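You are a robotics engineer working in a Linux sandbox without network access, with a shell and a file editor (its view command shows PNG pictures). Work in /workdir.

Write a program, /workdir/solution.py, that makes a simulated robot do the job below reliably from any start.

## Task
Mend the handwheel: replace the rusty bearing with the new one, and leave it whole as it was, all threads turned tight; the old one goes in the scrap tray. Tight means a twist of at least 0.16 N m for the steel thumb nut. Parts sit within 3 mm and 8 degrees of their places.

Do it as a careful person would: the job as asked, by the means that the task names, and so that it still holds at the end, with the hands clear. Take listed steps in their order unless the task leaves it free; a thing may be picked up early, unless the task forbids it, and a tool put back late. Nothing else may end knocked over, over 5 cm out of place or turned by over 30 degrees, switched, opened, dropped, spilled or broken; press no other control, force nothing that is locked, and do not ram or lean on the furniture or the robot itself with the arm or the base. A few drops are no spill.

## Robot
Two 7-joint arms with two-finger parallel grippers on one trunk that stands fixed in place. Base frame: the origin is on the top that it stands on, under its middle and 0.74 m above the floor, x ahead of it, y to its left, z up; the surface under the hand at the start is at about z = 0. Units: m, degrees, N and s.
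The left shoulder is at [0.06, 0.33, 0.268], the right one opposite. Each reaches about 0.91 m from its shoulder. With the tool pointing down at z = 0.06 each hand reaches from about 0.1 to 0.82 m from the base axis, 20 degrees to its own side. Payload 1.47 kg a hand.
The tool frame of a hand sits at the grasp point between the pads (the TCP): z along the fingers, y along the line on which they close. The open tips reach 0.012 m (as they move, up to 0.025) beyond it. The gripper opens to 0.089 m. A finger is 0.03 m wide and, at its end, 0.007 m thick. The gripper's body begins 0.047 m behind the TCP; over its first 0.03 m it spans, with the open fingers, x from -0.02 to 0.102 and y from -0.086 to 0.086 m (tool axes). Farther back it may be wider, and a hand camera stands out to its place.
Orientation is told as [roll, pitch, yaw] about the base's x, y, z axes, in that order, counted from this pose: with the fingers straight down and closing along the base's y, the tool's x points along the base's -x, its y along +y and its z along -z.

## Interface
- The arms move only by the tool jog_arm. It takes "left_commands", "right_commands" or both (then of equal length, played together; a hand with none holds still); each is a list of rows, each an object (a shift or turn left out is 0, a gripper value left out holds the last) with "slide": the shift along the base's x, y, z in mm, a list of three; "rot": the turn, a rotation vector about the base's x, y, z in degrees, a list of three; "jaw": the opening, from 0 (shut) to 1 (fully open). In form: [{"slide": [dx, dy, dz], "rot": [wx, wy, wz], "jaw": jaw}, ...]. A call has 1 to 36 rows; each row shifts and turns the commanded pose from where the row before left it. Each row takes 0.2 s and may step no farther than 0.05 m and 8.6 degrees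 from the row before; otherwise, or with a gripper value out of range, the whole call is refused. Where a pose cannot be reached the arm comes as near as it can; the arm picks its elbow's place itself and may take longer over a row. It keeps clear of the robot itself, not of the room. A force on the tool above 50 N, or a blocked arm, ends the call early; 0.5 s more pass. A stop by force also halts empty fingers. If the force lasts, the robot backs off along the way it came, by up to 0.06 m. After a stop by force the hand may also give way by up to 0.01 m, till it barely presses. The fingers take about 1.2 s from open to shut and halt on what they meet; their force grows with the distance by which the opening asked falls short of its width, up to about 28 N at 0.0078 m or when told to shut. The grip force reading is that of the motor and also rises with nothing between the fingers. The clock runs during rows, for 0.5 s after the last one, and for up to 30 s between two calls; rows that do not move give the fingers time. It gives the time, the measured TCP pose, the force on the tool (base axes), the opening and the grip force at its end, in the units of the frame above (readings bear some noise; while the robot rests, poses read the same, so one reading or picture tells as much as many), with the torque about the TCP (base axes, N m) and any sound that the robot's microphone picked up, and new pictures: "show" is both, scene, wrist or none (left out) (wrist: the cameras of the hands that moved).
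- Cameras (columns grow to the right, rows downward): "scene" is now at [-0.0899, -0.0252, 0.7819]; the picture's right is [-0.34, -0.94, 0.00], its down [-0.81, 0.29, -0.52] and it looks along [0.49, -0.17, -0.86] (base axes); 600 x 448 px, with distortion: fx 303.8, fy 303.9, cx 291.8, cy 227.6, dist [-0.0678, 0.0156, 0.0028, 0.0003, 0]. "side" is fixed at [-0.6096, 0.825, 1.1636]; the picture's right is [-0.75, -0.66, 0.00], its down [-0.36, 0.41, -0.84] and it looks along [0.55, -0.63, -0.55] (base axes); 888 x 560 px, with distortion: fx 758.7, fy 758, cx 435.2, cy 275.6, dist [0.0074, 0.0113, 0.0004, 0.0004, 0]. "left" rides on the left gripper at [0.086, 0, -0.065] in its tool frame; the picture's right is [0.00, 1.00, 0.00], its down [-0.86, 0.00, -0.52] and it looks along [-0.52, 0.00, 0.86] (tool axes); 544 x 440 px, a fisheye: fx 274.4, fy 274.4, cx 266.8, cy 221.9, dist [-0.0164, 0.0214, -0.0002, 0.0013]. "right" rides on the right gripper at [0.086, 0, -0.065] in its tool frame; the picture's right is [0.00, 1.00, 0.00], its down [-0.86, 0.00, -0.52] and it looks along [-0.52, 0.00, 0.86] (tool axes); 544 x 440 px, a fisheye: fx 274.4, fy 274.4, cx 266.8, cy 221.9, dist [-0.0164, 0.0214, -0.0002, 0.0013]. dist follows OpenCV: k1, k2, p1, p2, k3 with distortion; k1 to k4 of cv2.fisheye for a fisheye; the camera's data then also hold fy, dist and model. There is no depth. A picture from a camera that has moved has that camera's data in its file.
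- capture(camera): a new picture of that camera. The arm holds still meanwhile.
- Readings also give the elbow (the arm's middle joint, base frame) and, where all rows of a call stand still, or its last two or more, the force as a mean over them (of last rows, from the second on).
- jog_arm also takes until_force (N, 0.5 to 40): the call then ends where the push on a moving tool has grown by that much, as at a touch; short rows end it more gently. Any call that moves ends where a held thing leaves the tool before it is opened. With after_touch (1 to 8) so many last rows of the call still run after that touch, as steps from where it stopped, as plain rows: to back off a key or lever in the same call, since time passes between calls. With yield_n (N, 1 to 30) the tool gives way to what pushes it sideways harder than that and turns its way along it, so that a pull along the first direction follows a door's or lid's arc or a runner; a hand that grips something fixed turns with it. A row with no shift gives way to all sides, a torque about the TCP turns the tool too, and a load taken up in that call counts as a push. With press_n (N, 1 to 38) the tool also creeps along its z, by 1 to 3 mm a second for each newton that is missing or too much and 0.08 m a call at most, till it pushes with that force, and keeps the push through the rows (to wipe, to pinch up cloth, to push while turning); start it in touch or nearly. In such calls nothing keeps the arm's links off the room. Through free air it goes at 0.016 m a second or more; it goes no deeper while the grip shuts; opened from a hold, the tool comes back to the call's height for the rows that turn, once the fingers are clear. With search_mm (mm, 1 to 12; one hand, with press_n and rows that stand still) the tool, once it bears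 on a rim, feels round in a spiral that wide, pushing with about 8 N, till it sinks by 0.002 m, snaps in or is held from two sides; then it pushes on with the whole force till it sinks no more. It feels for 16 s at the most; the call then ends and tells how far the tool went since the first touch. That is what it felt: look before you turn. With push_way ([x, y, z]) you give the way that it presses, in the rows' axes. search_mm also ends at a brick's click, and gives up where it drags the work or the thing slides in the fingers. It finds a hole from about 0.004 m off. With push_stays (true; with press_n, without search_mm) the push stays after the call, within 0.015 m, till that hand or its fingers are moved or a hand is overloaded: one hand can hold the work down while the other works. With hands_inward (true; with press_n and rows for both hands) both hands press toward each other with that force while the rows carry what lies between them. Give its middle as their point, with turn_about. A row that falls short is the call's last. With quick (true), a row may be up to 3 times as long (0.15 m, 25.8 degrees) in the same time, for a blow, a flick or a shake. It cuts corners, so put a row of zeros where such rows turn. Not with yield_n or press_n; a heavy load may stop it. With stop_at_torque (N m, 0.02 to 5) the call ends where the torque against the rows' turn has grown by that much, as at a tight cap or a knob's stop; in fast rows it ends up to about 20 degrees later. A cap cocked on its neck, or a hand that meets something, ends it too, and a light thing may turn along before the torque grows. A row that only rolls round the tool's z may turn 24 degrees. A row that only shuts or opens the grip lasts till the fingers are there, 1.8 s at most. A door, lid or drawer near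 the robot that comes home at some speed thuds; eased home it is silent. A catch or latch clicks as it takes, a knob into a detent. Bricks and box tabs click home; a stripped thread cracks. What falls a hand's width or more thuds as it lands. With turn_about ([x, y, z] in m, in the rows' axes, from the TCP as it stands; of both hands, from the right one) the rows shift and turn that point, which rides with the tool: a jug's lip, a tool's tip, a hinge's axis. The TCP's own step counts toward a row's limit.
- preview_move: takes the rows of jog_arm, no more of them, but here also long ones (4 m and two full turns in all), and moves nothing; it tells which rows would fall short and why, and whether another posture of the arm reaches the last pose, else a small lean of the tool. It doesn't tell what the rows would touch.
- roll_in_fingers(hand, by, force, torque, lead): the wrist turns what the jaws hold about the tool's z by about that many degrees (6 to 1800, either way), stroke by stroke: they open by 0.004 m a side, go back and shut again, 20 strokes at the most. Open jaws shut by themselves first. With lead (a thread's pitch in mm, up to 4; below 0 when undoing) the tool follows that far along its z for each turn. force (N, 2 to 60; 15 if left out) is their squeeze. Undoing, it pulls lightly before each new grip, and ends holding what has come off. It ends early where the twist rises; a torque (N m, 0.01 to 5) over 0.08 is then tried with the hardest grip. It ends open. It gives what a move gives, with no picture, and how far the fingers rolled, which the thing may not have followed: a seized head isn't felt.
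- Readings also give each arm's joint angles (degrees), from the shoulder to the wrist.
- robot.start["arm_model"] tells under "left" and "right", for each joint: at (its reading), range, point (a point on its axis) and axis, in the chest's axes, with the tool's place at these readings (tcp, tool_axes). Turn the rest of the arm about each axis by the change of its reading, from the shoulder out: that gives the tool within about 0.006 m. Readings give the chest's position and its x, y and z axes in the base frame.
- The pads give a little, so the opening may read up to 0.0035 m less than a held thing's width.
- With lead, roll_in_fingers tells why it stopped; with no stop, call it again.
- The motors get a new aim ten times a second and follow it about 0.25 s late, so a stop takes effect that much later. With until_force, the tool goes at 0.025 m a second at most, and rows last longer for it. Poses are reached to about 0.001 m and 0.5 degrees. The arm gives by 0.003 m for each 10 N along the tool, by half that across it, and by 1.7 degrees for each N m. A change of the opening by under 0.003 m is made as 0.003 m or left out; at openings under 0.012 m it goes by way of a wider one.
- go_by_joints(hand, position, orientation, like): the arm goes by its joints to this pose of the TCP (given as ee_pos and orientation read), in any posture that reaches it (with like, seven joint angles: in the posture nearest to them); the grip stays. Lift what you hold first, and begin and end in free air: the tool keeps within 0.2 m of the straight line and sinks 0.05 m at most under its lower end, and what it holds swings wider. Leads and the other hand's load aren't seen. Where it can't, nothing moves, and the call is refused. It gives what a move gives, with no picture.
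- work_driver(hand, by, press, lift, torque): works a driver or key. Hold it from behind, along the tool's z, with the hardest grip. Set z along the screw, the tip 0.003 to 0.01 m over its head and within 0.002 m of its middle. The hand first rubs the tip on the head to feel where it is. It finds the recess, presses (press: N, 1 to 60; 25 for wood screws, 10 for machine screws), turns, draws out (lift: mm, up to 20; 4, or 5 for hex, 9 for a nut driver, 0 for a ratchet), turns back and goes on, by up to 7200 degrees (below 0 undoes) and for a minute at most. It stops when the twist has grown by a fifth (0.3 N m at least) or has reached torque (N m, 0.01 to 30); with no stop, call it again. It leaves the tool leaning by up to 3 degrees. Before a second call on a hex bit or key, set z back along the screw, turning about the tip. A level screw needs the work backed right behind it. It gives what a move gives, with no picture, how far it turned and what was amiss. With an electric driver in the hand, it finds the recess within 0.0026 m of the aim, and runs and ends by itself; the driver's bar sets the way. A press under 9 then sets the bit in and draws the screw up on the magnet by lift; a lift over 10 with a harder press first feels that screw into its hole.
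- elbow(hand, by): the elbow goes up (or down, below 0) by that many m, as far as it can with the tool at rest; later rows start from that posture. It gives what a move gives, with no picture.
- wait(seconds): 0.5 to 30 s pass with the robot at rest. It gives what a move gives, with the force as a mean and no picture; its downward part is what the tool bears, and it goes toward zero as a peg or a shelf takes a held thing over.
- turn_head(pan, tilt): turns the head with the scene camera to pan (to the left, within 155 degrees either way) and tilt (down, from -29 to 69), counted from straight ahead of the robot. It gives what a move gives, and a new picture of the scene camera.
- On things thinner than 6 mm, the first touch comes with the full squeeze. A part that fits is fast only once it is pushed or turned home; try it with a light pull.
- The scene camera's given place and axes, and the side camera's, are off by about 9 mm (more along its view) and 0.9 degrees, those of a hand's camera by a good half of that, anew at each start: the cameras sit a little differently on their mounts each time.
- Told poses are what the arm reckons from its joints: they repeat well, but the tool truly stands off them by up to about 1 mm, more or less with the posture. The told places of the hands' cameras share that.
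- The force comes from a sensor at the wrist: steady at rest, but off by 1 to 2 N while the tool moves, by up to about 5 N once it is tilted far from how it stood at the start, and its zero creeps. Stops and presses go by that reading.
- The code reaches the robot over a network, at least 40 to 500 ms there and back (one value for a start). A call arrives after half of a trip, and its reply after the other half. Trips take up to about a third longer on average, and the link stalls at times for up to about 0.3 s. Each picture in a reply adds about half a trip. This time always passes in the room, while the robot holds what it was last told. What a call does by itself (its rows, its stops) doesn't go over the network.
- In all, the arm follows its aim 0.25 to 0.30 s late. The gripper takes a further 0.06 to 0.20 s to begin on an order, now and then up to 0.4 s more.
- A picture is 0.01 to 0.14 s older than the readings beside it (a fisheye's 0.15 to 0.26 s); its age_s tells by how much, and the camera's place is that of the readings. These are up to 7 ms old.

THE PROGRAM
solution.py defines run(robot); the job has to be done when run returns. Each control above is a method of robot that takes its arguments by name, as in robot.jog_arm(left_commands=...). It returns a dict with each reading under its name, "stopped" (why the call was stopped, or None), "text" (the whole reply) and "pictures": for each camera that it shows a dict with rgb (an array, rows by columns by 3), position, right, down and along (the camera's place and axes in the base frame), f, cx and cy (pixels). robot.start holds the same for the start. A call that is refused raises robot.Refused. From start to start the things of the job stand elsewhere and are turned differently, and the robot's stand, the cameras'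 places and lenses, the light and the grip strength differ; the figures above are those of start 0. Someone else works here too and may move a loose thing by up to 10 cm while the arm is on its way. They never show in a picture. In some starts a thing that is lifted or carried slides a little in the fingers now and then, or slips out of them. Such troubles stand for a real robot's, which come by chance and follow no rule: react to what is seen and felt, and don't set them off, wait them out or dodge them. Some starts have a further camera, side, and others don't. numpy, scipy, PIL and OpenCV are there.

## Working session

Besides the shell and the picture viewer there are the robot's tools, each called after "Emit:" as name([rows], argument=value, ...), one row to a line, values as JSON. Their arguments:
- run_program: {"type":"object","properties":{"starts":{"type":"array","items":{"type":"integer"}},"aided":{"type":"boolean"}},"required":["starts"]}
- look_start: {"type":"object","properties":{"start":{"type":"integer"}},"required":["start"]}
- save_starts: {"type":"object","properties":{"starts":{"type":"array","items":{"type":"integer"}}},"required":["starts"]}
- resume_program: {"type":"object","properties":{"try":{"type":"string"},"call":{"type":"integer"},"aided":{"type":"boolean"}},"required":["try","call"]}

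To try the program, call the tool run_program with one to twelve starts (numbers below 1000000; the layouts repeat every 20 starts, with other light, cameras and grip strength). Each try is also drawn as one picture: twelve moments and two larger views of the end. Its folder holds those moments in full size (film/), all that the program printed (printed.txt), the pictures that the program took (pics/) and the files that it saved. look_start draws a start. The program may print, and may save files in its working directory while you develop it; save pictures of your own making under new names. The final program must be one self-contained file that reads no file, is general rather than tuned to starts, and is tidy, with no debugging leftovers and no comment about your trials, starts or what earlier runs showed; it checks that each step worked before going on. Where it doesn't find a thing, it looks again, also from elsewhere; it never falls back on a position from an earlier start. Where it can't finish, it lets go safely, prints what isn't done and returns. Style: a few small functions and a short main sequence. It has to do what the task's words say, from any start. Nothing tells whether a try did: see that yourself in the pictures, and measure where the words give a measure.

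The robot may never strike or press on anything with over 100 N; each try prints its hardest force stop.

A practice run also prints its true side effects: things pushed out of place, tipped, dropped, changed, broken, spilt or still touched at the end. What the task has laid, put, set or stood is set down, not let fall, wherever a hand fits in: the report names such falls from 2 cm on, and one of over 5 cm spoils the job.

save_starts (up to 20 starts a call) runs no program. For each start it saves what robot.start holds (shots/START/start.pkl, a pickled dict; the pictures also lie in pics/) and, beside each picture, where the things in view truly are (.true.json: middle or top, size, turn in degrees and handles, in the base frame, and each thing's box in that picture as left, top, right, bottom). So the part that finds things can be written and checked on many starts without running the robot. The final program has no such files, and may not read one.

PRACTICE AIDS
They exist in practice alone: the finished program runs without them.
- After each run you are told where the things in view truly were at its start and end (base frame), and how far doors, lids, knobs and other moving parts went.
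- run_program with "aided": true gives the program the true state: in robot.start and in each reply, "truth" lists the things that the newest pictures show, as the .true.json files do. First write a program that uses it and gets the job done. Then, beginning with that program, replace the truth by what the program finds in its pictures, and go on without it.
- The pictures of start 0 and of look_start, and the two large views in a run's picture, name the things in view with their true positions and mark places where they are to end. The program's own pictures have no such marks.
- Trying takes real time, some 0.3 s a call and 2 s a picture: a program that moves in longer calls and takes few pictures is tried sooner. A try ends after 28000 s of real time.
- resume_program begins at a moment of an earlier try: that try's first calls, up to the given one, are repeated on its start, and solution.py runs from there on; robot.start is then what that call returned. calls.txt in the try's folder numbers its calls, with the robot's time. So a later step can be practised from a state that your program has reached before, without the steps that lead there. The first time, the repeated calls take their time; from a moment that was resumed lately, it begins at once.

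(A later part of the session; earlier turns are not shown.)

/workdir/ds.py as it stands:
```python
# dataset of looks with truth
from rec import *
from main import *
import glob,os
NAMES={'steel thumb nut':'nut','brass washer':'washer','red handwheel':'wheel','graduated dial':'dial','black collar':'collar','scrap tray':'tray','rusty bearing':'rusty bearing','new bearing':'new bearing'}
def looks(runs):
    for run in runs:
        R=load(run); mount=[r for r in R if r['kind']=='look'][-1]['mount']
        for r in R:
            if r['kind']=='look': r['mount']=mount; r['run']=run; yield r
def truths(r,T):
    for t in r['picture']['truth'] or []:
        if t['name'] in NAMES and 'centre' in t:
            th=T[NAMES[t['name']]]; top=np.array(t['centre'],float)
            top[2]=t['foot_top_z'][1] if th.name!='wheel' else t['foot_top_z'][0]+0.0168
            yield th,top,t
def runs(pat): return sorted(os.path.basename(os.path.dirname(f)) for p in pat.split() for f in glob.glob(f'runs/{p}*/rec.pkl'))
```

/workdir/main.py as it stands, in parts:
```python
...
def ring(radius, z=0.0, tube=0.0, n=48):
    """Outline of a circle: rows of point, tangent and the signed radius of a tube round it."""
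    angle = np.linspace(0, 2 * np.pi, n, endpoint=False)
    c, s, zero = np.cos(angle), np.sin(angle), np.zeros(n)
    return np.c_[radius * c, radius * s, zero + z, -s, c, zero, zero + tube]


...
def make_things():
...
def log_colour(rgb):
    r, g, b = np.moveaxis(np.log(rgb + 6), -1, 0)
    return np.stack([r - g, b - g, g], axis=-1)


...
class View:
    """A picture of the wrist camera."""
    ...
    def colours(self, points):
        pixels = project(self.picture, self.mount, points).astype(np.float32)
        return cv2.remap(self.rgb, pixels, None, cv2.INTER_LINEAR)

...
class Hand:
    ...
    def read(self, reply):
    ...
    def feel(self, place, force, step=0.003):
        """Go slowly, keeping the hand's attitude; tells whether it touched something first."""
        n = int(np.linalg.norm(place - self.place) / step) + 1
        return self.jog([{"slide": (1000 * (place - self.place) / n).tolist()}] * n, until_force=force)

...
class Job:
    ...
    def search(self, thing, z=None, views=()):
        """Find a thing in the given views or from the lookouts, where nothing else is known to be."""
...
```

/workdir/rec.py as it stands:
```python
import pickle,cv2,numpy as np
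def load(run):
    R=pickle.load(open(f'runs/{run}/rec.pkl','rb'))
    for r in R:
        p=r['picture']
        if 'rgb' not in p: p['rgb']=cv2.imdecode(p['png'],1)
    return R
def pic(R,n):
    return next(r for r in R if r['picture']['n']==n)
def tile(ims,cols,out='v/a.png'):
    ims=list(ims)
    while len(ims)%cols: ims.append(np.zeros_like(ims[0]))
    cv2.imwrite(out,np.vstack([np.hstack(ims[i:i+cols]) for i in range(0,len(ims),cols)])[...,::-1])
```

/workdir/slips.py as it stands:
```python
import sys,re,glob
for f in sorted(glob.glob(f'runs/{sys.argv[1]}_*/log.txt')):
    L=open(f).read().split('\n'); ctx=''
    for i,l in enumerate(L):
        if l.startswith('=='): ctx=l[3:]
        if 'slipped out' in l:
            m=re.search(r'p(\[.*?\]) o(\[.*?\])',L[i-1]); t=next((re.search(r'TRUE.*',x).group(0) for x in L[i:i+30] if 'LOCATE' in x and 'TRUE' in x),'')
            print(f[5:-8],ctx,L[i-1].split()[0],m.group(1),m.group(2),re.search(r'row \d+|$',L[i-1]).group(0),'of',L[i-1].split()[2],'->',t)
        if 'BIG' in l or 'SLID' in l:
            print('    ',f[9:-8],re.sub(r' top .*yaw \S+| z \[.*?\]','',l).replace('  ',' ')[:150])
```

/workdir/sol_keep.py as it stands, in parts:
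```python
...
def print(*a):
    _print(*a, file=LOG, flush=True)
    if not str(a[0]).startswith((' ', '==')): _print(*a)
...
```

Emit:
run_program(starts=[17,23,15,25,12,16,26,28,29,30,31,32], aided=true)

```text
start 17: the program ran to its end; ended at 736 s after 395 calls; force stops 0; side effects: none; picture: runs/017_start17/film.png
truly, at the start (base frame, m): new bearing middle [0.338, -0.041, 0.007], turned 91.0 degrees; graduated dial middle [0.282, 0.07, 0.086], turned -90.0 degrees; red handwheel middle [0.282, 0.07, 0.13], turned -90.0 degrees; brass washer middle [0.282, 0.07, 0.125], turned -90.0 degrees; steel thumb nut middle [0.282, 0.07, 0.136], turned -90.0 degrees; rusty bearing middle [0.282, 0.07, 0.057], turned -90.0 degrees; scrap tray top [0.452, -0.12, 0.004], turned 90.0 degrees; handwheel leaflet middle [0.586, 0.186, 0.133], turned -104.0 degrees; scrap tray middle [0.452, -0.12, 0.012], turned -90.0 degrees
truly, at the end (base frame, m): new bearing middle [0.282, 0.07, 0.057], turned -101.0 degrees; graduated dial middle [0.282, 0.07, 0.086], turned -93.0 degrees; red handwheel middle [0.282, 0.07, 0.13], turned -89.0 degrees; brass washer middle [0.282, 0.069, 0.125], turned 98.0 degrees; steel thumb nut middle [0.282, 0.07, 0.136], turned -43.0 degrees; rusty bearing middle [0.452, -0.12, 0.011], turned 60.0 degrees; scrap tray top [0.452, -0.12, 0.004], turned 90.0 degrees; handwheel leaflet middle [0.586, 0.186, 0.133], turned -104.0 degrees; scrap tray middle [0.452, -0.12, 0.012], turned -90.0 degrees
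Trying again: the washer slipped out of the fingers.

start 23: the program ran to its end; ended at 724 s after 412 calls; force stops 0; side effects: none; picture: runs/017_start23/film.png
truly, at the start (base frame, m): new bearing middle [0.267, 0.02, 0.007], turned -111.0 degrees; graduated dial middle [0.232, 0.12, 0.086], turned -90.0 degrees; red handwheel middle [0.232, 0.12, 0.13], turned -90.0 degrees; brass washer middle [0.232, 0.12, 0.125], turned -90.0 degrees; steel thumb nut middle [0.232, 0.12, 0.136], turned -90.0 degrees; rusty bearing middle [0.232, 0.12, 0.057], turned -90.0 degrees; scrap tray top [0.171, -0.125, 0.004], turned -2.0 degrees; handwheel leaflet middle [0.473, 0.061, 0.133], turned -95.0 degrees; scrap tray middle [0.171, -0.125, 0.012], turned 178.0 degrees
truly, at the end (base frame, m): new bearing middle [0.232, 0.12, 0.057], turned 29.0 degrees; graduated dial middle [0.232, 0.12, 0.086], turned -92.0 degrees; red handwheel middle [0.232, 0.12, 0.13], turned -90.0 degrees; brass washer middle [0.232, 0.119, 0.125], turned -80.0 degrees; steel thumb nut middle [0.232, 0.12, 0.136], turned -40.0 degrees; rusty bearing middle [0.171, -0.126, 0.011], turned -25.0 degrees; scrap tray top [0.171, -0.125, 0.004], turned -2.0 degrees; handwheel leaflet middle [0.473, 0.061, 0.133], turned -95.0 degrees; scrap tray middle [0.171, -0.125, 0.012], turned 178.0 degrees
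Trying again: the new bearing slipped out of the fingers.
Trying again: the new bearing had to be moved first.

start 15: the program ran to its end; ended at 639 s after 364 calls; force stops 0; side effects: none; picture: runs/017_start15/film.png
truly, at the start (base frame, m): new bearing middle [0.339, 0.042, 0.007], turned 160.0 degrees; graduated dial middle [0.232, 0.12, 0.086], turned -90.0 degrees; red handwheel middle [0.232, 0.12, 0.13], turned -90.0 degrees; brass washer middle [0.232, 0.12, 0.125], turned -90.0 degrees; steel thumb nut middle [0.232, 0.12, 0.136], turned -90.0 degrees; rusty bearing middle [0.232, 0.12, 0.057], turned -90.0 degrees; scrap tray top [0.22, -0.091, 0.004], turned -24.0 degrees; handwheel leaflet middle [0.538, 0.019, 0.133], turned -79.0 degrees; scrap tray middle [0.22, -0.091, 0.012], turned 156.0 degrees
truly, at the end (base frame, m): new bearing middle [0.232, 0.12, 0.057], turned -54.0 degrees; graduated dial middle [0.232, 0.12, 0.086], turned -91.0 degrees; red handwheel middle [0.232, 0.12, 0.13], turned -90.0 degrees; brass washer middle [0.231, 0.12, 0.125], turned -89.0 degrees; steel thumb nut middle [0.232, 0.12, 0.136], turned -40.0 degrees; rusty bearing middle [0.22, -0.092, 0.011], turned -48.0 degrees; scrap tray top [0.22, -0.091, 0.004], turned -24.0 degrees; scrap tray middle [0.22, -0.091, 0.012], turned 156.0 degrees; handwheel leaflet middle [0.538, 0.019, 0.133], turned -79.0 degrees

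start 25: the program ran to its end; ended at 688 s after 387 calls; force stops 0; side effects: none; picture: runs/017_start25/film.png
truly, at the start (base frame, m): new bearing middle [0.297, -0.096, 0.007], turned 38.0 degrees; graduated dial middle [0.232, -0.03, 0.086], turned -90.0 degrees; red handwheel middle [0.232, -0.03, 0.13], turned -90.0 degrees; brass washer middle [0.232, -0.03, 0.125], turned -90.0 degrees; steel thumb nut middle [0.232, -0.03, 0.136], turned -90.0 degrees; rusty bearing middle [0.232, -0.03, 0.057], turned -90.0 degrees; scrap tray top [0.402, -0.22, 0.004], turned 90.0 degrees; scrap tray middle [0.402, -0.22, 0.012], turned -90.0 degrees; handwheel leaflet middle [0.573, -0.137, 0.133], turned -91.0 degrees
truly, at the end (base frame, m): new bearing middle [0.232, -0.03, 0.057], turned 34.0 degrees; graduated dial middle [0.232, -0.03, 0.086], turned -90.0 degrees; red handwheel middle [0.232, -0.03, 0.13], turned -90.0 degrees; brass washer middle [0.233, -0.03, 0.125], turned -90.0 degrees; steel thumb nut middle [0.232, -0.03, 0.136], turned -55.0 degrees; rusty bearing middle [0.404, -0.219, 0.011], turned 52.0 degrees; scrap tray top [0.402, -0.22, 0.004], turned 90.0 degrees; scrap tray middle [0.402, -0.22, 0.012], turned -90.0 degrees; handwheel leaflet middle [0.573, -0.137, 0.133], turned -91.0 degrees
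Trying again: the new bearing had to be moved first.

start 12: the program ran to its end; ended at 581 s after 283 calls; force stops 0; side effects: none; picture: runs/017_start12/film.png
truly, at the start (base frame, m): new bearing middle [0.037, -0.175, 0.007], turned -126.0 degrees; graduated dial middle [0.132, 0.02, 0.086], turned -90.0 degrees; red handwheel middle [0.132, 0.02, 0.13], turned -90.0 degrees; brass washer middle [0.132, 0.02, 0.125], turned -90.0 degrees; steel thumb nut middle [0.132, 0.02, 0.136], turned -90.0 degrees; rusty bearing middle [0.132, 0.02, 0.057], turned -90.0 degrees; scrap tray top [0.302, -0.17, 0.004], turned 90.0 degrees; handwheel leaflet middle [0.474, 0.006, 0.133], turned -87.0 degrees; scrap tray middle [0.302, -0.17, 0.012], turned -90.0 degrees
truly, at the end (base frame, m): new bearing middle [0.132, 0.02, 0.057], turned 85.0 degrees; black collar middle [0.132, 0.02, 0.07], turned -90.0 degrees; graduated dial middle [0.132, 0.02, 0.086], turned -90.0 degrees; red handwheel middle [0.2, 0.15, 0.034], turned -67.0 degrees; brass washer middle [0.28, 0.089, 0.003], turned -150.0 degrees; steel thumb nut middle [0.279, -0.029, 0.009], turned -143.0 degrees; rusty bearing middle [0.304, -0.171, 0.011], turned 77.0 degrees; scrap tray top [0.302, -0.17, 0.004], turned 90.0 degrees; scrap tray middle [0.302, -0.17, 0.012], turned -90.0 degrees; handwheel leaflet middle [0.474, 0.006, 0.133], turned -87.0 degrees
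Stopped: the hand finds no room round the wheel. Not done: put on the wheel, put on the washer, start the nut, tighten the nut, inspect the handwheel.

start 16: the program ran to its end; ended at 617 s after 360 calls; force stops 0; side effects: none; picture: runs/017_start16/film.png
truly, at the start (base frame, m): new bearing middle [0.228, -0.106, 0.007], turned 142.0 degrees; graduated dial middle [0.282, 0.07, 0.086], turned -90.0 degrees; red handwheel middle [0.282, 0.07, 0.13], turned -90.0 degrees; brass washer middle [0.282, 0.07, 0.125], turned -90.0 degrees; steel thumb nut middle [0.282, 0.07, 0.136], turned -90.0 degrees; scrap tray top [0.452, -0.12, 0.004], turned 90.0 degrees; handwheel leaflet middle [0.595, 0.181, 0.133], turned -82.0 degrees; scrap tray middle [0.452, -0.12, 0.012], turned -90.0 degrees
truly, at the end (base frame, m): new bearing middle [0.282, 0.07, 0.057], turned -4.0 degrees; graduated dial middle [0.282, 0.07, 0.086], turned -91.0 degrees; red handwheel middle [0.282, 0.07, 0.13], turned -90.0 degrees; brass washer middle [0.282, 0.069, 0.125], turned -89.0 degrees; steel thumb nut middle [0.282, 0.07, 0.136], turned -43.0 degrees; rusty bearing middle [0.452, -0.121, 0.011], turned -135.0 degrees; scrap tray top [0.452, -0.12, 0.004], turned 90.0 degrees; handwheel leaflet middle [0.595, 0.181, 0.133], turned -82.0 degrees; scrap tray middle [0.452, -0.12, 0.012], turned -90.0 degrees

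start 26: the program ran to its end; ended at 645 s after 378 calls; force stops 0; side effects: none; picture: runs/017_start26/film.png
truly, at the start (base frame, m): new bearing middle [0.238, -0.01, 0.007], turned -114.0 degrees; graduated dial middle [0.282, 0.07, 0.086], turned -90.0 degrees; red handwheel middle [0.282, 0.07, 0.13], turned -90.0 degrees; brass washer middle [0.282, 0.07, 0.125], turned -90.0 degrees; steel thumb nut middle [0.282, 0.07, 0.136], turned -90.0 degrees; rusty bearing middle [0.282, 0.07, 0.057], turned -90.0 degrees; scrap tray top [0.452, -0.12, 0.004], turned 90.0 degrees; handwheel leaflet middle [0.623, 0.062, 0.133], turned -88.0 degrees; scrap tray middle [0.452, -0.12, 0.012], turned -90.0 degrees
truly, at the end (base frame, m): new bearing middle [0.282, 0.07, 0.057], turned 65.0 degrees; graduated dial middle [0.282, 0.07, 0.086], turned -92.0 degrees; red handwheel middle [0.282, 0.07, 0.13], turned -90.0 degrees; brass washer middle [0.282, 0.069, 0.125], turned -89.0 degrees; steel thumb nut middle [0.282, 0.07, 0.136], turned -45.0 degrees; rusty bearing middle [0.452, -0.119, 0.011], turned 61.0 degrees; scrap tray top [0.452, -0.12, 0.004], turned 90.0 degrees; scrap tray middle [0.452, -0.12, 0.012], turned -90.0 degrees; handwheel leaflet middle [0.623, 0.062, 0.133], turned -88.0 degrees
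Trying again: the wheel slipped out of the fingers.

start 28: the program ran to its end; ended at 617 s after 362 calls; force stops 0; side effects: none; picture: runs/017_start28/film.png
truly, at the start (base frame, m): new bearing middle [0.357, -0.009, 0.007], turned 178.0 degrees; graduated dial middle [0.282, 0.07, 0.086], turned -90.0 degrees; red handwheel middle [0.282, 0.07, 0.13], turned -90.0 degrees; brass washer middle [0.282, 0.07, 0.125], turned -90.0 degrees; steel thumb nut middle [0.282, 0.07, 0.136], turned -90.0 degrees; rusty bearing middle [0.282, 0.07, 0.057], turned -90.0 degrees; scrap tray top [0.452, -0.12, 0.004], turned 90.0 degrees; handwheel leaflet middle [0.538, 0.187, 0.133], turned -90.0 degrees; scrap tray middle [0.452, -0.12, 0.012], turned -90.0 degrees
truly, at the end (base frame, m): new bearing middle [0.282, 0.07, 0.057], turned -6.0 degrees; graduated dial middle [0.282, 0.07, 0.086], turned -91.0 degrees; red handwheel middle [0.282, 0.07, 0.13], turned -89.0 degrees; brass washer middle [0.283, 0.07, 0.125], turned -135.0 degrees; steel thumb nut middle [0.282, 0.07, 0.136], turned -47.0 degrees; rusty bearing middle [0.452, -0.12, 0.011], turned 60.0 degrees; scrap tray top [0.452, -0.12, 0.004], turned 90.0 degrees; handwheel leaflet middle [0.538, 0.187, 0.133], turned -90.0 degrees; scrap tray middle [0.452, -0.12, 0.012], turned -90.0 degrees

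start 29: the program ran to its end; ended at 680 s after 364 calls; force stops 0; side effects: none; picture: runs/017_start29/film.png
truly, at the start (base frame, m): new bearing middle [0.227, -0.042, 0.007], turned 33.0 degrees; graduated dial middle [0.282, 0.07, 0.086], turned -90.0 degrees; red handwheel middle [0.282, 0.07, 0.13], turned -90.0 degrees; brass washer middle [0.282, 0.07, 0.125], turned -90.0 degrees; steel thumb nut middle [0.282, 0.07, 0.136], turned -90.0 degrees; rusty bearing middle [0.282, 0.07, 0.057], turned -90.0 degrees; scrap tray top [0.353, -0.079, 0.004], turned -118.0 degrees; scrap tray middle [0.353, -0.079, 0.012], turned 62.0 degrees; handwheel leaflet middle [0.567, -0.003, 0.133], turned -87.0 degrees
truly, at the end (base frame, m): new bearing middle [0.282, 0.07, 0.057], turned -100.0 degrees; graduated dial middle [0.282, 0.07, 0.086], turned -90.0 degrees; red handwheel middle [0.282, 0.07, 0.13], turned -90.0 degrees; brass washer middle [0.283, 0.07, 0.125], turned -89.0 degrees; steel thumb nut middle [0.282, 0.07, 0.136], turned -46.0 degrees; rusty bearing middle [0.352, -0.079, 0.011], turned 25.0 degrees; scrap tray top [0.353, -0.079, 0.004], turned -118.0 degrees; scrap tray middle [0.353, -0.079, 0.012], turned 62.0 degrees; handwheel leaflet middle [0.567, -0.003, 0.133], turned -87.0 degrees

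start 30: the program ran to its end; ended at 654 s after 365 calls; force stops 0; side effects: none; picture: runs/017_start30/film.png
truly, at the start (base frame, m): new bearing middle [0.372, 0.028, 0.007], turned -74.0 degrees; graduated dial middle [0.282, 0.07, 0.086], turned -90.0 degrees; red handwheel middle [0.282, 0.07, 0.13], turned -90.0 degrees; brass washer middle [0.282, 0.07, 0.125], turned -90.0 degrees; steel thumb nut middle [0.282, 0.07, 0.136], turned -90.0 degrees; rusty bearing middle [0.282, 0.07, 0.057], turned -90.0 degrees; scrap tray top [0.452, -0.12, 0.004], turned 90.0 degrees; scrap tray middle [0.452, -0.12, 0.012], turned -90.0 degrees; handwheel leaflet middle [0.639, 0.143, 0.133], turned -89.0 degrees
truly, at the end (base frame, m): new bearing middle [0.282, 0.07, 0.057], turned -79.0 degrees; graduated dial middle [0.282, 0.07, 0.086], turned -90.0 degrees; red handwheel middle [0.282, 0.07, 0.13], turned -89.0 degrees; brass washer middle [0.283, 0.07, 0.125], turned -89.0 degrees; steel thumb nut middle [0.282, 0.07, 0.136], turned -46.0 degrees; rusty bearing middle [0.454, -0.119, 0.011], turned 30.0 degrees; scrap tray top [0.452, -0.12, 0.004], turned 90.0 degrees; scrap tray middle [0.452, -0.12, 0.012], turned -90.0 degrees; handwheel leaflet middle [0.639, 0.143, 0.133], turned -89.0 degrees

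start 31: the program ran to its end; ended at 95 s after 51 calls; force stops 0; side effects: none; picture: runs/017_start31/film.png
truly, at the start (base frame, m): new bearing middle [0.282, 0.021, 0.007], turned 25.0 degrees; graduated dial middle [0.182, 0.07, 0.086], turned -90.0 degrees; red handwheel middle [0.182, 0.07, 0.13], turned -90.0 degrees; brass washer middle [0.182, 0.07, 0.125], turned -90.0 degrees; steel thumb nut middle [0.182, 0.07, 0.136], turned -90.0 degrees; rusty bearing middle [0.182, 0.07, 0.057], turned -90.0 degrees; scrap tray top [0.251, -0.101, 0.004], turned -76.0 degrees; handwheel leaflet middle [0.471, 0.053, 0.133], turned -76.0 degrees; scrap tray middle [0.251, -0.101, 0.012], turned 104.0 degrees
truly, at the end (base frame, m): new bearing middle [0.282, 0.021, 0.007], turned 25.0 degrees; graduated dial middle [0.182, 0.07, 0.086], turned -90.0 degrees; red handwheel middle [0.182, 0.07, 0.13], turned -90.0 degrees; brass washer middle [0.182, 0.07, 0.125], turned -90.0 degrees; steel thumb nut middle [0.182, 0.07, 0.136], turned -90.0 degrees; rusty bearing middle [0.182, 0.07, 0.057], turned -90.0 degrees; scrap tray top [0.251, -0.101, 0.004], turned -76.0 degrees; cream gear middle [0.337, 0.55, 0.009], turned -90.0 degrees; short spacer middle [0.232, 0.445, 0.012], turned -90.0 degrees; steel gear middle [0.227, 0.535, 0.012], turned -90.0 degrees; black knurled nut middle [0.357, 0.67, 0.009], turned 90.0 degrees; brass gear middle [0.142, 0.46, 0.012], turned -90.0 degrees; handwheel leaflet middle [0.471, 0.053, 0.133], turned -76.0 degrees; gearbox leaflet middle [0.53, 0.75, 0.133], turned -90.0 degrees; black gear middle [0.137, 0.545, 0.021], turned -90.0 degrees
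Stopped: the wheel is nowhere to be seen. Not done: survey the bench, take off the nut, take off the washer, take off the wheel, take off the dial, take off the collar, scrap the rusty bearing, put on the new bearing, put on the collar, put on the dial, put on the wheel, put on the washer, start the nut, tighten the nut, inspect the handwheel.

start 32: the program ran to its end; ended at 883 s after 422 calls; force stops 0; side effects: none; picture: runs/017_start32/film.png
truly, at the start (base frame, m): new bearing middle [0.037, -0.175, 0.007], turned -126.0 degrees; graduated dial middle [0.132, 0.02, 0.086], turned -90.0 degrees; red handwheel middle [0.132, 0.02, 0.13], turned -90.0 degrees; brass washer middle [0.132, 0.02, 0.125], turned -90.0 degrees; steel thumb nut middle [0.132, 0.02, 0.136], turned -90.0 degrees; rusty bearing middle [0.132, 0.02, 0.057], turned -90.0 degrees; scrap tray top [0.302, -0.17, 0.004], turned 90.0 degrees; handwheel leaflet middle [0.474, 0.006, 0.133], turned -87.0 degrees; scrap tray middle [0.302, -0.17, 0.012], turned -90.0 degrees
truly, at the end (base frame, m): new bearing middle [0.132, 0.02, 0.057], turned 175.0 degrees; graduated dial middle [0.132, 0.02, 0.086], turned -84.0 degrees; red handwheel middle [0.132, 0.02, 0.13], turned -90.0 degrees; brass washer middle [0.132, 0.019, 0.125], turned -89.0 degrees; steel thumb nut middle [0.132, 0.02, 0.136], turned 131.0 degrees; rusty bearing middle [0.303, -0.171, 0.011], turned 73.0 degrees; scrap tray top [0.302, -0.17, 0.004], turned 90.0 degrees; scrap tray middle [0.302, -0.17, 0.012], turned -90.0 degrees; handwheel leaflet middle [0.474, 0.006, 0.133], turned -87.0 degrees
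Trying again: the hand did not get to [ 0.029 -0.171  0.21 ].
Trying again: the dial slipped out of the fingers.
```

```bash
cd /workdir && python slips.py 017 | cut -c1-170; grep -e LOCATE runs/017_start31/log.txt | sed 's/  */ /g; s/ z \[.*//' | cut -c1-130 | head -4; grep -A9 "== reach wheel" runs/017_start12/log.txt | tail -9 | sed 's/  */ /g' | cut -c1-330; grep -B5 "did not get" runs/017_start32/log.txt | sed 's/  */ /g' | cut -c1-330; python - <<'EOF'
from rec import *
R=load('017_start31'); a=[r['picture']['rgb'] for r in R if r['kind']=='look']
tile([cv2.resize(x,None,fx=0.7,fy=0.7) for x in a[:4]],4)
EOF
```

```text
     start12  GRIP wheel #131 point [12.  0. 14.7] fit [11.9 -0. 26.2] 1.5 SLID lean 0.1 -> 0.1 m0.71 tilt 2 OFF [-0.9 -0.4 10.7] BIG
     start15  GRIP wheel #267 point [11.4 -0. 13.5] fit [11.4 0. 15.8] -1.0 SLID lean 0.1 -> 0.1 m0.47 tilt 0 OFF [ 0.8 0. -0.2]
     start15  GRIP wheel #269 point [11.4 0. 15.8] fit [11.4 0. 15.4] -0.9 lean 0.1 -> 0.1 m0.46 tilt 0 OFF [ 1.2 -0.7 -2.8] BIG
017_start17 lift washer #297 [0.3795, 0.2306, 0.1426] [0.1, -0.1, -107.3] row 5 of jog8 -> TRUE [0.426, 0.22, 0.003] yaw -8.0 tilt 0 z [0.0, 0.005]
017_start23 lift new bearing #198 [0.26, 0.0116, 0.2096] [-0.2, 29.6, -131.4] row 8 of jog8 -> TRUE [0.257, 0.026, 0.007] yaw -127.0 tilt 0 z [0.0, 0.014]
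     start23  GRIP wheel #317 point [12. -0. 13.1] fit [12. -0. 18.9] 1.9 SLID lean 0.2 -> 0.2 m0.70 tilt 1 OFF [-0.3 0.2 5.7] BIG
017_start26 lift wheel #119 [0.2941, 0.0701, 0.1761] [-0.4, -0.1, -0.2] row 11 of jog11 -> 
     start26  GRIP rusty bearing #193 point [ 1.4 -0. 17.5] fit [-0.9 0. 17. ] 0.0 SLID lean 30.0 -> 30.0 m0.78 tilt 0 OFF [-1.2 -0.2 -0.9]
     start26  GRIP wheel #284 point [11.9 0. 15.7] fit [11.9 0. 15.4] -0.9 lean 0.2 -> 0.2 m0.52 tilt 0 OFF [ 1.  0.5 -2.2] BIG
     start29  GRIP wheel #270 point [11.9 0. 15.5] fit [11.9 0. 14.9] -0.7 lean -0.1 -> -0.1 m0.54 tilt 0 OFF [ 0.8 -0.2 -1.8] BIG
     start32  GRIP new bearing #225 point [-0.9 0. 17.7] fit [ 0.4 0. 16. ] 0.0 SLID lean 30.4 -> 30.4 m0.86 tilt 0 OFF [ 1.4 -0.5 -0.3]
017_start32 lift dial #263 [0.1999, -0.0901, 0.2091] [0.0, 0.2, 138.5] row 8 of jog8 -> TRUE [0.208, -0.087, 0.01] yaw -138.0 tilt 0 z [0.0, 0.02]
     start32  GRIP wheel #309 point [12.  0. 13.8] fit [11.9 -0. 18.8] 0.4 SLID lean 0.3 -> 0.3 m0.66 tilt 1 OFF [-0.2 -0.4 4.3] BIG
     start32  GRIP nut #354 point [ 0.3 -0. 10.8] fit [ 0.3 0. 11.9] 0.0 lean -0.1 -> -0.1 m0.96 tilt 6 OFF [-0.7 0.1 1. ] BIG
     start32  GRIP nut #356 point [ 0.3 0. 11.9] fit [ 0.3 0. 11.5] 0.0 lean -0.1 -> -0.1 m0.96 tilt 6 OFF [-0.6 -0.3 0.3] BIG
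     start32  GRIP nut #365 point [ 0.3 0. 11.5] fit [ 0.3 0. 10.6] 0.0 lean -0.1 -> -0.1 m0.94 tilt 8 OFF [1.1 0.1 0.5] BIG
     start32  GRIP nut #367 point [ 0.3 0. 10.6] fit [ 0.3 0. 11. ] 0.0 lean -0.1 -> -0.1 m0.93 tilt 8 OFF [1.2 0.3 0.6] BIG
 LOCATE wheel #6 [0.1829 0.079 0.1128] -> [0.1845 0.0783 0.1128] -4.9 m0.30 TRUE [0.182, 0.07, 0.13] yaw -90.0 tilt 0
 LOCATE wheel #9 [0.1724 0.0776 0.1128] -> [0.1736 0.0782 0.1128] -1.1 m0.42 TRUE [0.182, 0.07, 0.13] yaw -90.0 tilt 0
 LOCATE wheel #12 [0.184 0.0815 0.1128] -> [0.1843 0.0826 0.1128] -2.8 m0.23 TRUE [0.182, 0.07, 0.13] yaw -90.0 tilt 0
 LOCATE wheel #15 [0.1826 0.0795 0.1128] -> [0.1845 0.0776 0.1128] -3.1 m0.38 TRUE [0.182, 0.07, 0.13] yaw -90.0 tilt 0
 #277 576s jog1 jaw0.050 p[0.1306, 0.0206, 0.2102] o[0.0, 0.5, 178.0] F[-0.4, 0.3, 0.0] M[-0.02, -0.04, 0.02] g0.0496 J[-71, 34, 152, 147, -17, 64, 91] 
 #278 preview left hand would fall short: row 8 (row 8: the arm would meet the robot's body; short by 0.048 m and 0.0 degrees; another posture of the arm reaches the last pose)
 #279 preview left hand would fall short: row 12 (row 12: the arm would meet the robot's body; short by 0.021 m and 0.0 degrees; another posture of the arm reaches the last pose)
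 #280 preview left hand would fall short: row 10 (row 10: the arm would meet the robot's body; short by 0.039 m and 0.0 degrees; another posture of the arm reaches the last pose)
 #281 preview left hand would fall short: row 14 (row 14: the arm would meet the robot's body; short by 0.034 m and 0.0 degrees; another posture of the arm reaches the last pose)
Stopped: the hand finds no room round the wheel. Not done: put on the wheel, put on the washer, start the nut, tighten the nut, inspect the handwheel.
== finish
 #282 579s jog1 jaw0.062 p[0.1306, 0.0207, 0.2102] o[0.0, 0.5, 178.0] F[-0.3, 0.2, 0.0] M[-0.03, -0.04, 0.01] g0.0615 J[-71, 34, 152, 147, -17, 64, 91] 
 #283 581s jog5 p[0.1306, 0.0211, 0.3097] o[0.0, 0.5, 178.0] F[-0.2, 0.1, 0.1] M[0.0, -0.02, 0.01] g0.0615 J[-70, 36, 156, 132, -15, 81, 90] 
 #194 416s jog7 p[0.3003, 0.0002, 0.3096] o[0.1, 29.5, 160.7] F[-0.4, -0.2, 0.2] M[0.02, -0.03, 0.03] g0.0584 J[37, -33, 22, 141, -8, 47, 43] 
 #195 417s jog3 p[0.3, -0.0002, 0.3097] o[0.1, 30.1, 147.5] F[-0.2, -0.2, 0.4] M[0.04, 0.01, 0.03] g0.0584 J[43, -35, 14, 145, -6, 42, 28] 
 #196 421s jog12 p[0.0289, -0.171, 0.3102] o[-0.3, 30.0, 147.3] F[-0.2, -0.2, 0.4] M[0.04, 0.01, 0.02] g0.0584 J[78, -4, 26, 114, -30, 64, 84] 
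 #197 424s jog5 p[0.0295, -0.1704, 0.2594] o[-0.4, 30.0, 147.4] F[-0.4, -0.2, 0.4] M[0.04, -0.02, 0.04] g0.0584 J[172, -4, -66, 119, -39, 60, 92] left hand out of reach, approached as far as the arm can: row 3 (row 3: the arm would meet the robot's body; short by 0.025 m and 0.0 degrees)
 #198 426s jog3 p[0.0293, -0.1705, 0.2595] o[-0.3, 30.0, 147.3] F[-0.4, -0.2, 0.4] M[0.04, -0.02, 0.03] g0.0584 J[172, -4, -66, 119, -39, 60, 92] left hand out of reach, approached as far as the arm can: row 1 (row 1: the arm would meet the robot's body; short by 0.025 m and 0.0 degrees)
Trying again: the hand did not get to [ 0.029 -0.171 0.21 ].
```

View /workdir/v/a.png

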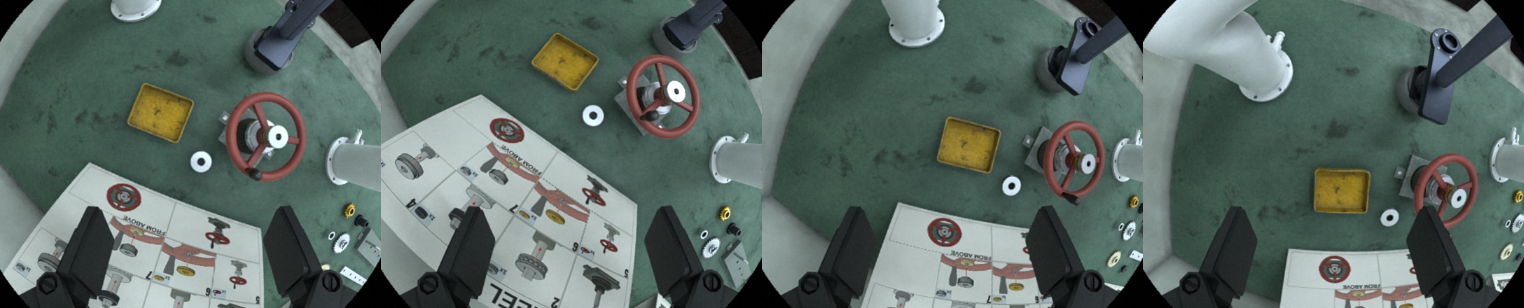

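```bash
cd /workdir && cat > t16.py <<'EOF'
from ds import *
np.set_printoptions(precision=2,suppress=True,linewidth=200)
T={t.name:t for t in make_things()}
R=load('017_start31')
for n,top in (6,[0.1845,0.0783,0.1128]),(9,[0.1736,0.0782,0.1128]):
    r=pic(R,n); v=View(r['picture'],r['mount']); th=T['wheel']
    face=np.stack([np.array(top)+ring(q)[:,:3] for q in np.linspace(*th.face,6)[1:-1]])
    print(v.table,np.percentile((log_colour(v.colours(face))-v.table).reshape(-1,3),[5,25,50,75,95],axis=0).T)
EOF
python t16.py; python - <<'EOF'
import re
L=open('/workdir/runs/017_start12/log.txt').read().split('\n'); last=0
for l in L:
    m=re.search(r'(#\d+) \d+s (\S+).*? p(\[.*?\]) o(\[.*?\]).* J(\[.*?\])',l)
    if m:
        J=eval(m.group(5))
        if abs(J[2])>30 and abs(J[2]-last)>6: print(*m.groups())
        last=J[2]
EOF
```

```text
[-0.31 -0.12  4.55] [[ 0.21  0.69  0.78  0.84  0.88]
 [ 0.03  0.05  0.07  0.09  0.11]
 [-0.71 -0.42 -0.14  0.03  0.2 ]]
[-0.3  -0.11  4.55] [[ 0.36  0.69  0.74  0.81  0.86]
 [ 0.03  0.06  0.08  0.1   0.11]
 [-0.67 -0.35 -0.12  0.03  0.12]]
#9 jog11 [0.1343, 0.02, 0.3099] [0.0, 0.2, 63.5] [32, -39, 32, 132, 20, 83, -61]
#11 jog12 [0.1344, 0.0201, 0.3102] [-0.1, 0.2, 143.8] [10, -51, 44, 130, 32, 91, 6]
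#15 jog5 [0.135, 0.0204, 0.2] [0.1, -0.1, -146.4] [-3, -70, 59, 143, 54, 91, 62]
#17 jog15 [0.1348, 0.0206, 0.1995] [0.1, -0.1, 103.2] [15, -49, 52, 146, 38, 74, -34]
#19 jog15 [0.1346, 0.0205, 0.2002] [0.0, 0.2, -6.4] [38, -34, 34, 148, 21, 64, -128]
#34 jog11 [0.1323, 0.0204, 0.1572] [0.2, 0.1, -147.2] [1, -66, 64, 148, 56, 82, 63]
#37 jog11 [0.1322, 0.0209, 0.1568] [0.0, 0.2, -7.1] [37, -31, 39, 152, 23, 56, -129]
#39 jog11 [0.1323, 0.0204, 0.1577] [0.2, 0.1, -147.0] [1, -66, 64, 148, 56, 82, 63]
#42 jog11 [0.1323, 0.021, 0.1575] [-0.1, 0.3, -7.1] [37, -31, 38, 152, 24, 56, -130]
#44 jog11 [0.1322, 0.0203, 0.1588] [0.1, 0.1, -147.4] [1, -66, 64, 148, 56, 82, 63]
#47 jog11 [0.1319, 0.0208, 0.1583] [0.2, 0.3, -7.4] [38, -31, 38, 152, 23, 56, -129]
#49 jog11 [0.1322, 0.0203, 0.1599] [0.3, 0.0, -147.3] [1, -66, 64, 148, 56, 83, 63]
#52 jog11 [0.1323, 0.0207, 0.1595] [-0.1, 0.2, -7.3] [38, -32, 38, 152, 23, 56, -129]
#54 jog11 [0.132, 0.0202, 0.1603] [0.1, 0.1, -147.0] [1, -67, 64, 148, 56, 83, 63]
#57 jog11 [0.1319, 0.0207, 0.1602] [-0.1, 0.3, -7.3] [38, -31, 38, 152, 23, 56, -129]
#59 jog11 [0.1321, 0.0202, 0.1609] [0.3, 0.0, -147.2] [1, -67, 64, 148, 56, 83, 63]
#62 jog11 [0.1322, 0.0208, 0.1613] [0.0, 0.3, -7.4] [37, -32, 38, 152, 23, 56, -130]
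#64 jog11 [0.1322, 0.0205, 0.1621] [0.3, 0.0, -147.1] [1, -67, 64, 148, 56, 83, 63]
#67 jog11 [0.1318, 0.0211, 0.1613] [0.0, 0.4, -7.2] [37, -32, 38, 152, 23, 56, -130]
#69 jog11 [0.1323, 0.0201, 0.1627] [0.1, 0.3, -147.0] [1, -67, 64, 147, 56, 83, 63]
#72 jog11 [0.1322, 0.0205, 0.1628] [-0.1, 0.3, -7.4] [37, -32, 38, 152, 23, 57, -130]
#74 jog11 [0.1322, 0.0202, 0.1636] [0.2, 0.0, -147.2] [1, -67, 64, 147, 56, 84, 63]
#77 jog11 [0.1316, 0.0206, 0.1632] [-0.1, 0.3, -7.1] [38, -32, 38, 152, 23, 57, -129]
#79 jog11 [0.1322, 0.0206, 0.1644] [-0.1, 0.3, -146.8] [1, -67, 64, 147, 56, 84, 63]
#85 jog13 [0.2807, -0.0301, 0.2097] [0.1, 0.3, 121.4] [-17, -24, 68, 128, 26, 64, -20]
#86 elb0 [0.2804, -0.03, 0.2096] [0.1, 0.3, 121.5] [-3, -16, 58, 128, 15, 61, -12]
#89 jog18 [0.2798, -0.0292, 0.0288] [0.1, 0.3, 121.5] [6, 21, 50, 138, -30, 32, 22]
#91 jog8 [0.2796, -0.0297, 0.2105] [0.1, 0.4, 121.5] [-4, -16, 58, 129, 16, 61, -13]
#125 jog6 [0.305, 0.3005, 0.0615] [-0.4, 0.3, 65.5] [41, -32, -45, 171, -36, 38, -83]
#146 jog21 [0.1309, 0.0207, 0.2096] [-0.1, 0.0, 178.2] [32, -38, 40, 146, 25, 68, 53]
#174 jog21 [0.3199, 0.1285, 0.2095] [0.1, -0.3, 22.4] [92, -40, -46, 144, -30, 69, -93]
#193 jog22 [0.295, -0.1666, 0.2098] [-0.1, 30.3, 160.9] [30, 8, 42, 120, -44, 44, 82]
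#196 jog6 [0.2948, -0.1678, 0.0624] [0.0, 29.7, 160.9] [39, 26, 32, 121, -72, 37, 107]
#199 jog7 [0.2953, -0.168, 0.2102] [0.0, 29.7, 160.9] [32, 8, 41, 119, -43, 44, 82]
#204 jog10 [0.0288, -0.1682, 0.2098] [0.0, 30.2, 147.2] [21, 16, 89, 123, -54, 62, 105]
#207 jog6 [0.0289, -0.1687, 0.0681] [-0.1, 30.2, 147.6] [46, 32, 61, 126, -76, 58, 124]
#213 jog8 [0.0288, -0.1689, 0.2098] [0.2, 29.8, 147.2] [20, 15, 88, 123, -52, 60, 103]
#216 jog5 [0.0287, -0.169, 0.3105] [-0.3, 29.9, 147.2] [6, 17, 107, 112, -48, 75, 96]
#217 jog20 [0.141, 0.0209, 0.3105] [-0.2, 29.9, -2.2] [-10, 94, 130, 122, -42, 110, -52]
#218 jog5 [0.1419, 0.0202, 0.2098] [0.1, 29.8, -1.7] [-21, 99, 116, 134, -50, 101, -59]
#224 jog33 [0.1419, 0.0197, 0.0782] [0.1, 29.8, -1.9] [-32, 55, 89, 145, -35, 58, -92]
#226 jog6 [0.1417, 0.0204, 0.21] [0.0, 29.7, -1.8] [-40, 57, 112, 138, -23, 76, -88]
#230 jog8 [0.3207, 0.1286, 0.2103] [-0.1, 0.1, 22.3] [-71, 56, 123, 142, -45, 81, -80]
#231 elb0 [0.3202, 0.1281, 0.2099] [-0.1, 0.1, 22.3] [-132, 27, 171, 145, -5, 61, -116]
#233 jog6 [0.3208, 0.1306, 0.0674] [0.0, -0.3, 22.3] [-110, 11, 146, 157, -12, 32, -112]
#239 jog8 [0.3203, 0.1295, 0.2094] [-0.1, 0.1, 22.3] [-113, 30, 154, 145, -14, 63, -108]
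#243 elb0 [0.1322, 0.021, 0.2099] [0.0, 0.3, 178.1] [-84, 31, 163, 147, -10, 63, 84]
#245 jog3 [0.1323, 0.0207, 0.1754] [0.0, 0.3, 178.1] [-78, 29, 156, 151, -14, 57, 87]
#248 jog29 [0.1323, 0.0204, 0.0902] [0.0, 0.3, 178.1] [-72, 18, 147, 158, -16, 38, 87]
#254 jog17 [0.161, -0.1109, 0.2097] [0.2, 0.1, 57.7] [-40, 4, 118, 122, -4, 60, -42]
#257 jog6 [0.1605, -0.1087, 0.0652] [0.2, 0.0, 57.7] [-50, -20, 128, 131, 25, 39, -63]
#263 jog8 [0.1603, -0.1092, 0.2089] [0.1, 0.2, 57.8] [-36, 6, 115, 123, -6, 60, -40]
#266 jog17 [0.1315, 0.0206, 0.2111] [-0.1, -0.1, 178.3] [-72, 33, 152, 146, -16, 64, 90]
#267 elb0 [0.1312, 0.0204, 0.2102] [-0.2, -0.1, 178.8] [-82, 31, 161, 147, -10, 63, 85]
#269 jog3 [0.1314, 0.0205, 0.1767] [0.2, -0.6, 178.3] [-75, 30, 153, 151, -15, 57, 88]
```

```bash
cd /workdir && python - <<'EOF'
import pickle,numpy as np
np.set_printoptions(precision=3,suppress=True,linewidth=200)
s=pickle.load(open('shots/0/start.pkl','rb')); m=s['arm_model']['left']
for k in m: print(k,np.array(m[k]).tolist())
EOF
grep -c . runs/017_start32/log.txt; grep -A42 "== start_nut" runs/017_start32/log.txt | grep -v -e GRIP | sed 's/  */ /g; s/ J\[[^]]*\]//; s/stopped in row \([0-9]*\) (left hand): /S\1 /; s/; the commanded.*//; s/until_force/uf/' | cut -c1-170 | head -60
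```

```text
at [45.55, -0.95, 10.91, 89.05, 0.17, 91.89, -123.61]
range [[-175.0, 175.0], [-116.0, 118.0], [-175.0, 175.0], [-3.0, 181.0], [-175.0, 175.0], [-95.0, 178.0], [-175.0, 175.0]]
point [[0.06, 0.33, 0.0], [0.06, 0.33, 0.0], [0.0566, 0.3335, 0.293], [0.0856, 0.2897, 0.2939], [0.2731, 0.0064, 0.3826], [0.2731, 0.0064, 0.3826], [0.3151, -0.0569, 0.2856]]
axis [[0.0, 0.0, -1.0], [0.7138, 0.7003, 0.0], [0.0116, -0.0119, -0.9999], [0.8335, 0.5526, 0.0031], [-0.5522, 0.8331, -0.0329], [0.8335, 0.5525, 0.0002], [-0.0002, -0.0001, 1.0]]
slides [False, False, False, False, False, False, False]
tcp [0.3151, -0.0569, 0.1358]
tool_axes [[-1.0, 0.0012, -0.0002], [0.0012, 1.0, 0.0001], [0.0002, 0.0001, -1.0]]
451
== start_nut nut
 #353 708s jog13 p[0.1324, 0.0193, 0.2105] o[-0.1, -0.2, -146.7] F[-0.6, -0.1, -0.2] M[0.02, -0.08, 0.01] g0.0323 
 #355 710s jog3 p[0.1323, 0.0198, 0.1789] o[0.0, 0.3, -146.8] F[-0.6, 0.0, -0.1] M[0.0, -0.09, 0.0] g0.0323 
 #357 712s jog2 p[0.1316, 0.0192, 0.1731] o[0.0, -0.3, -146.8] F[-0.6, -0.1, -0.1] M[0.02, -0.1, 0.0] g0.0323 
 #358 714s jog5 uf=3 p[0.1317, 0.0189, 0.1661] o[0.1, -0.3, -146.8] F[-0.6, -0.2, 0.9] M[0.0, -0.1, 0.01] g0.0312 S5 TOUCH
 #359 719s jog17 stop_at_torque=0.1 p[0.1315, 0.0196, 0.1654] o[0.1, -0.4, -7.3] F[-0.5, -0.3, 0.9] M[-0.01, -0.12, 0.0] g0.0312 
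 #360 720s jog2 p[0.1315, 0.0195, 0.1684] o[0.0, -0.4, -7.2] F[-0.9, -0.1, -0.3] M[0.01, -0.12, 0.0] g0.0312 
== lift nut
 #361 722s jog3 uf=12 p[0.1323, 0.0198, 0.1785] o[0.1, -0.4, -7.2] F[-0.6, -0.2, -0.5] M[0.05, -0.08, 0.0] g0.0312 
 #362 723s jog3 p[0.1324, 0.0195, 0.2111] o[0.0, -0.4, -7.2] F[-0.7, 0.0, -0.4] M[0.0, -0.1, 0.0] g0.0312 
 #364 731s jog29 p[0.1328, 0.0193, 0.2107] o[-0.2, 0.0, -146.7] F[-0.8, 0.0, -0.3] M[0.0, -0.12, 0.0] g0.0312 
 #366 733s jog3 p[0.1316, 0.0193, 0.1779] o[-0.2, 0.0, -146.8] F[-0.7, 0.0, -0.1] M[-0.01, -0.09, 0.01] g0.0312 
 #368 735s jog2 p[0.1328, 0.0194, 0.1727] o[0.2, -0.3, -146.8] F[-0.7, -0.3, -0.1] M[0.04, -0.1, 0.0] g0.0312 
 #369 737s jog5 uf=3 p[0.1324, 0.019, 0.1658] o[0.2, -0.3, -146.8] F[-0.6, -0.4, 0.7] M[0.01, -0.08, 0.01] g0.0312 S5 TOUCH
 #370 741s jog17 stop_at_torque=0.1 p[0.1325, 0.0198, 0.1638] o[0.4, -0.1, -7.0] F[-0.1, 2.2, -1.4] M[0.0, -0.07, -0.01] g0.0308 
 #371 743s jog2 p[0.1325, 0.0198, 0.1639] o[0.3, -0.1, -7.0] F[0.6, -3.8, -9.1] M[-0.07, -0.09, -0.02] g0.0308 
 #372 744s jog1 p[0.1325, 0.0198, 0.1639] o[0.3, -0.1, -7.0] F[-0.2, 0.0, -2.9] M[-0.04, -0.06, -0.02] g0.0308 
== tighten nut
 #373 746s jog1 jaw0.044 p[0.1324, 0.02, 0.1649] o[0.3, -0.1, -7.0] F[-0.6, 0.0, 0.6] M[-0.01, -0.08, 0.0] g0.0444 
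 #374 747s jog2 p[0.1324, 0.0193, 0.1637] o[-0.2, -0.1, -7.0] F[-0.6, 0.0, 0.5] M[-0.01, -0.09, 0.0] g0.0444 
 #375 751s jog13 jaw0.044 p[0.132, 0.019, 0.1639] o[-0.1, -0.1, -146.9] F[-0.5, -0.2, 0.7] M[0.02, -0.07, 0.0] g0.0444 
 #376 752s jog1 jaw0.000 p[0.1317, 0.0197, 0.1633] o[-0.3, -0.1, -146.8] F[-2.2, 2.0, 1.4] M[0.07, -0.06, -0.01] g0.0316 
 #377 758s jog16 stop_at_torque=0.08 p[0.1323, 0.0199, 0.1627] o[0.0, -0.1, -7.2] F[-0.6, 4.1, 2.6] M[-0.1, -0.1, 0.04] g0.0316 
 #378 763s jog13 jaw0.044 p[0.1321, 0.0192, 0.1631] o[-0.1, -0.1, -146.6] F[-0.6, -0.1, 0.6] M[0.01, -0.09, 0.0] g0.0440 
 #379 764s jog1 jaw0.000 p[0.1319, 0.0199, 0.1626] o[-0.3, -0.1, -146.7] F[-2.1, 1.7, 0.9] M[0.09, -0.05, 0.0] g0.0321 
 #380 770s jog16 stop_at_torque=0.08 p[0.132, 0.0204, 0.162] o[-0.1, -0.1, -6.5] F[-1.0, 3.9, 2.3] M[-0.04, -0.06, 0.02] g0.0321 
 #381 774s jog12 jaw0.044 p[0.132, 0.0188, 0.1619] o[-0.1, -0.2, -146.9] F[-0.6, -0.2, 0.6] M[0.03, -0.08, 0.01] g0.0440 
 #382 776s jog1 jaw0.000 p[0.1315, 0.0196, 0.1618] o[-0.3, -0.1, -147.0] F[-2.4, 2.4, 1.6] M[0.09, -0.05, 0.02] g0.0308 
 #383 780s jog16 stop_at_torque=0.08 p[0.1325, 0.0199, 0.1609] o[-0.1, -0.2, -7.0] F[-0.6, 3.2, 0.6] M[-0.07, -0.08, 0.03] g0.0308 
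 #384 784s jog13 jaw0.044 p[0.1323, 0.0188, 0.1617] o[0.0, 0.0, -146.8] F[-0.6, -0.1, 0.5] M[0.0, -0.09, -0.01] g0.0444 
 #385 786s jog1 jaw0.000 p[0.1318, 0.0198, 0.1614] o[-0.2, 0.0, -146.9] F[-2.5, 2.6, 1.7] M[0.09, -0.03, 0.0] g0.0316 
 #386 791s jog16 stop_at_torque=0.08 p[0.1322, 0.0201, 0.1605] o[0.1, -0.1, -7.1] F[-0.8, 3.6, 2.3] M[-0.03, -0.1, 0.03] g0.0316 
 #387 795s jog13 jaw0.044 p[0.1318, 0.0189, 0.1604] o[-0.1, -0.1, -146.8] F[-0.8, 0.0, 0.5] M[0.0, -0.11, 0.01] g0.0440 
 #388 797s jog1 jaw0.000 p[0.1314, 0.0196, 0.1602] o[-0.3, -0.1, -146.9] F[-2.1, 2.0, 1.2] M[0.07, -0.07, 0.0] g0.0321 
 #389 802s jog16 stop_at_torque=0.08 p[0.1324, 0.0202, 0.1593] o[0.0, -0.2, -6.9] F[-0.8, 2.6, 0.6] M[-0.01, -0.09, 0.03] g0.0321 
 #390 807s jog13 jaw0.044 p[0.1319, 0.0192, 0.1599] o[0.0, -0.1, -146.9] F[-0.6, -0.3, 0.6] M[0.04, -0.09, 0.0] g0.0440 
 #391 808s jog1 jaw0.000 p[0.1319, 0.0199, 0.1599] o[-0.2, -0.1, -147.0] F[-2.1, 1.9, 1.1] M[0.1, -0.05, 0.02] g0.0308 
 #392 813s jog16 stop_at_torque=0.08 p[0.1323, 0.02, 0.1591] o[-0.1, -0.2, -6.8] F[-1.7, 2.9, 1.8] M[0.02, -0.07, 0.02] g0.0308 
 #393 817s jog12 jaw0.044 p[0.1326, 0.019, 0.159] o[-0.2, -0.1, -147.1] F[-0.5, -0.1, 0.6] M[0.03, -0.08, 0.0] g0.0444 
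```

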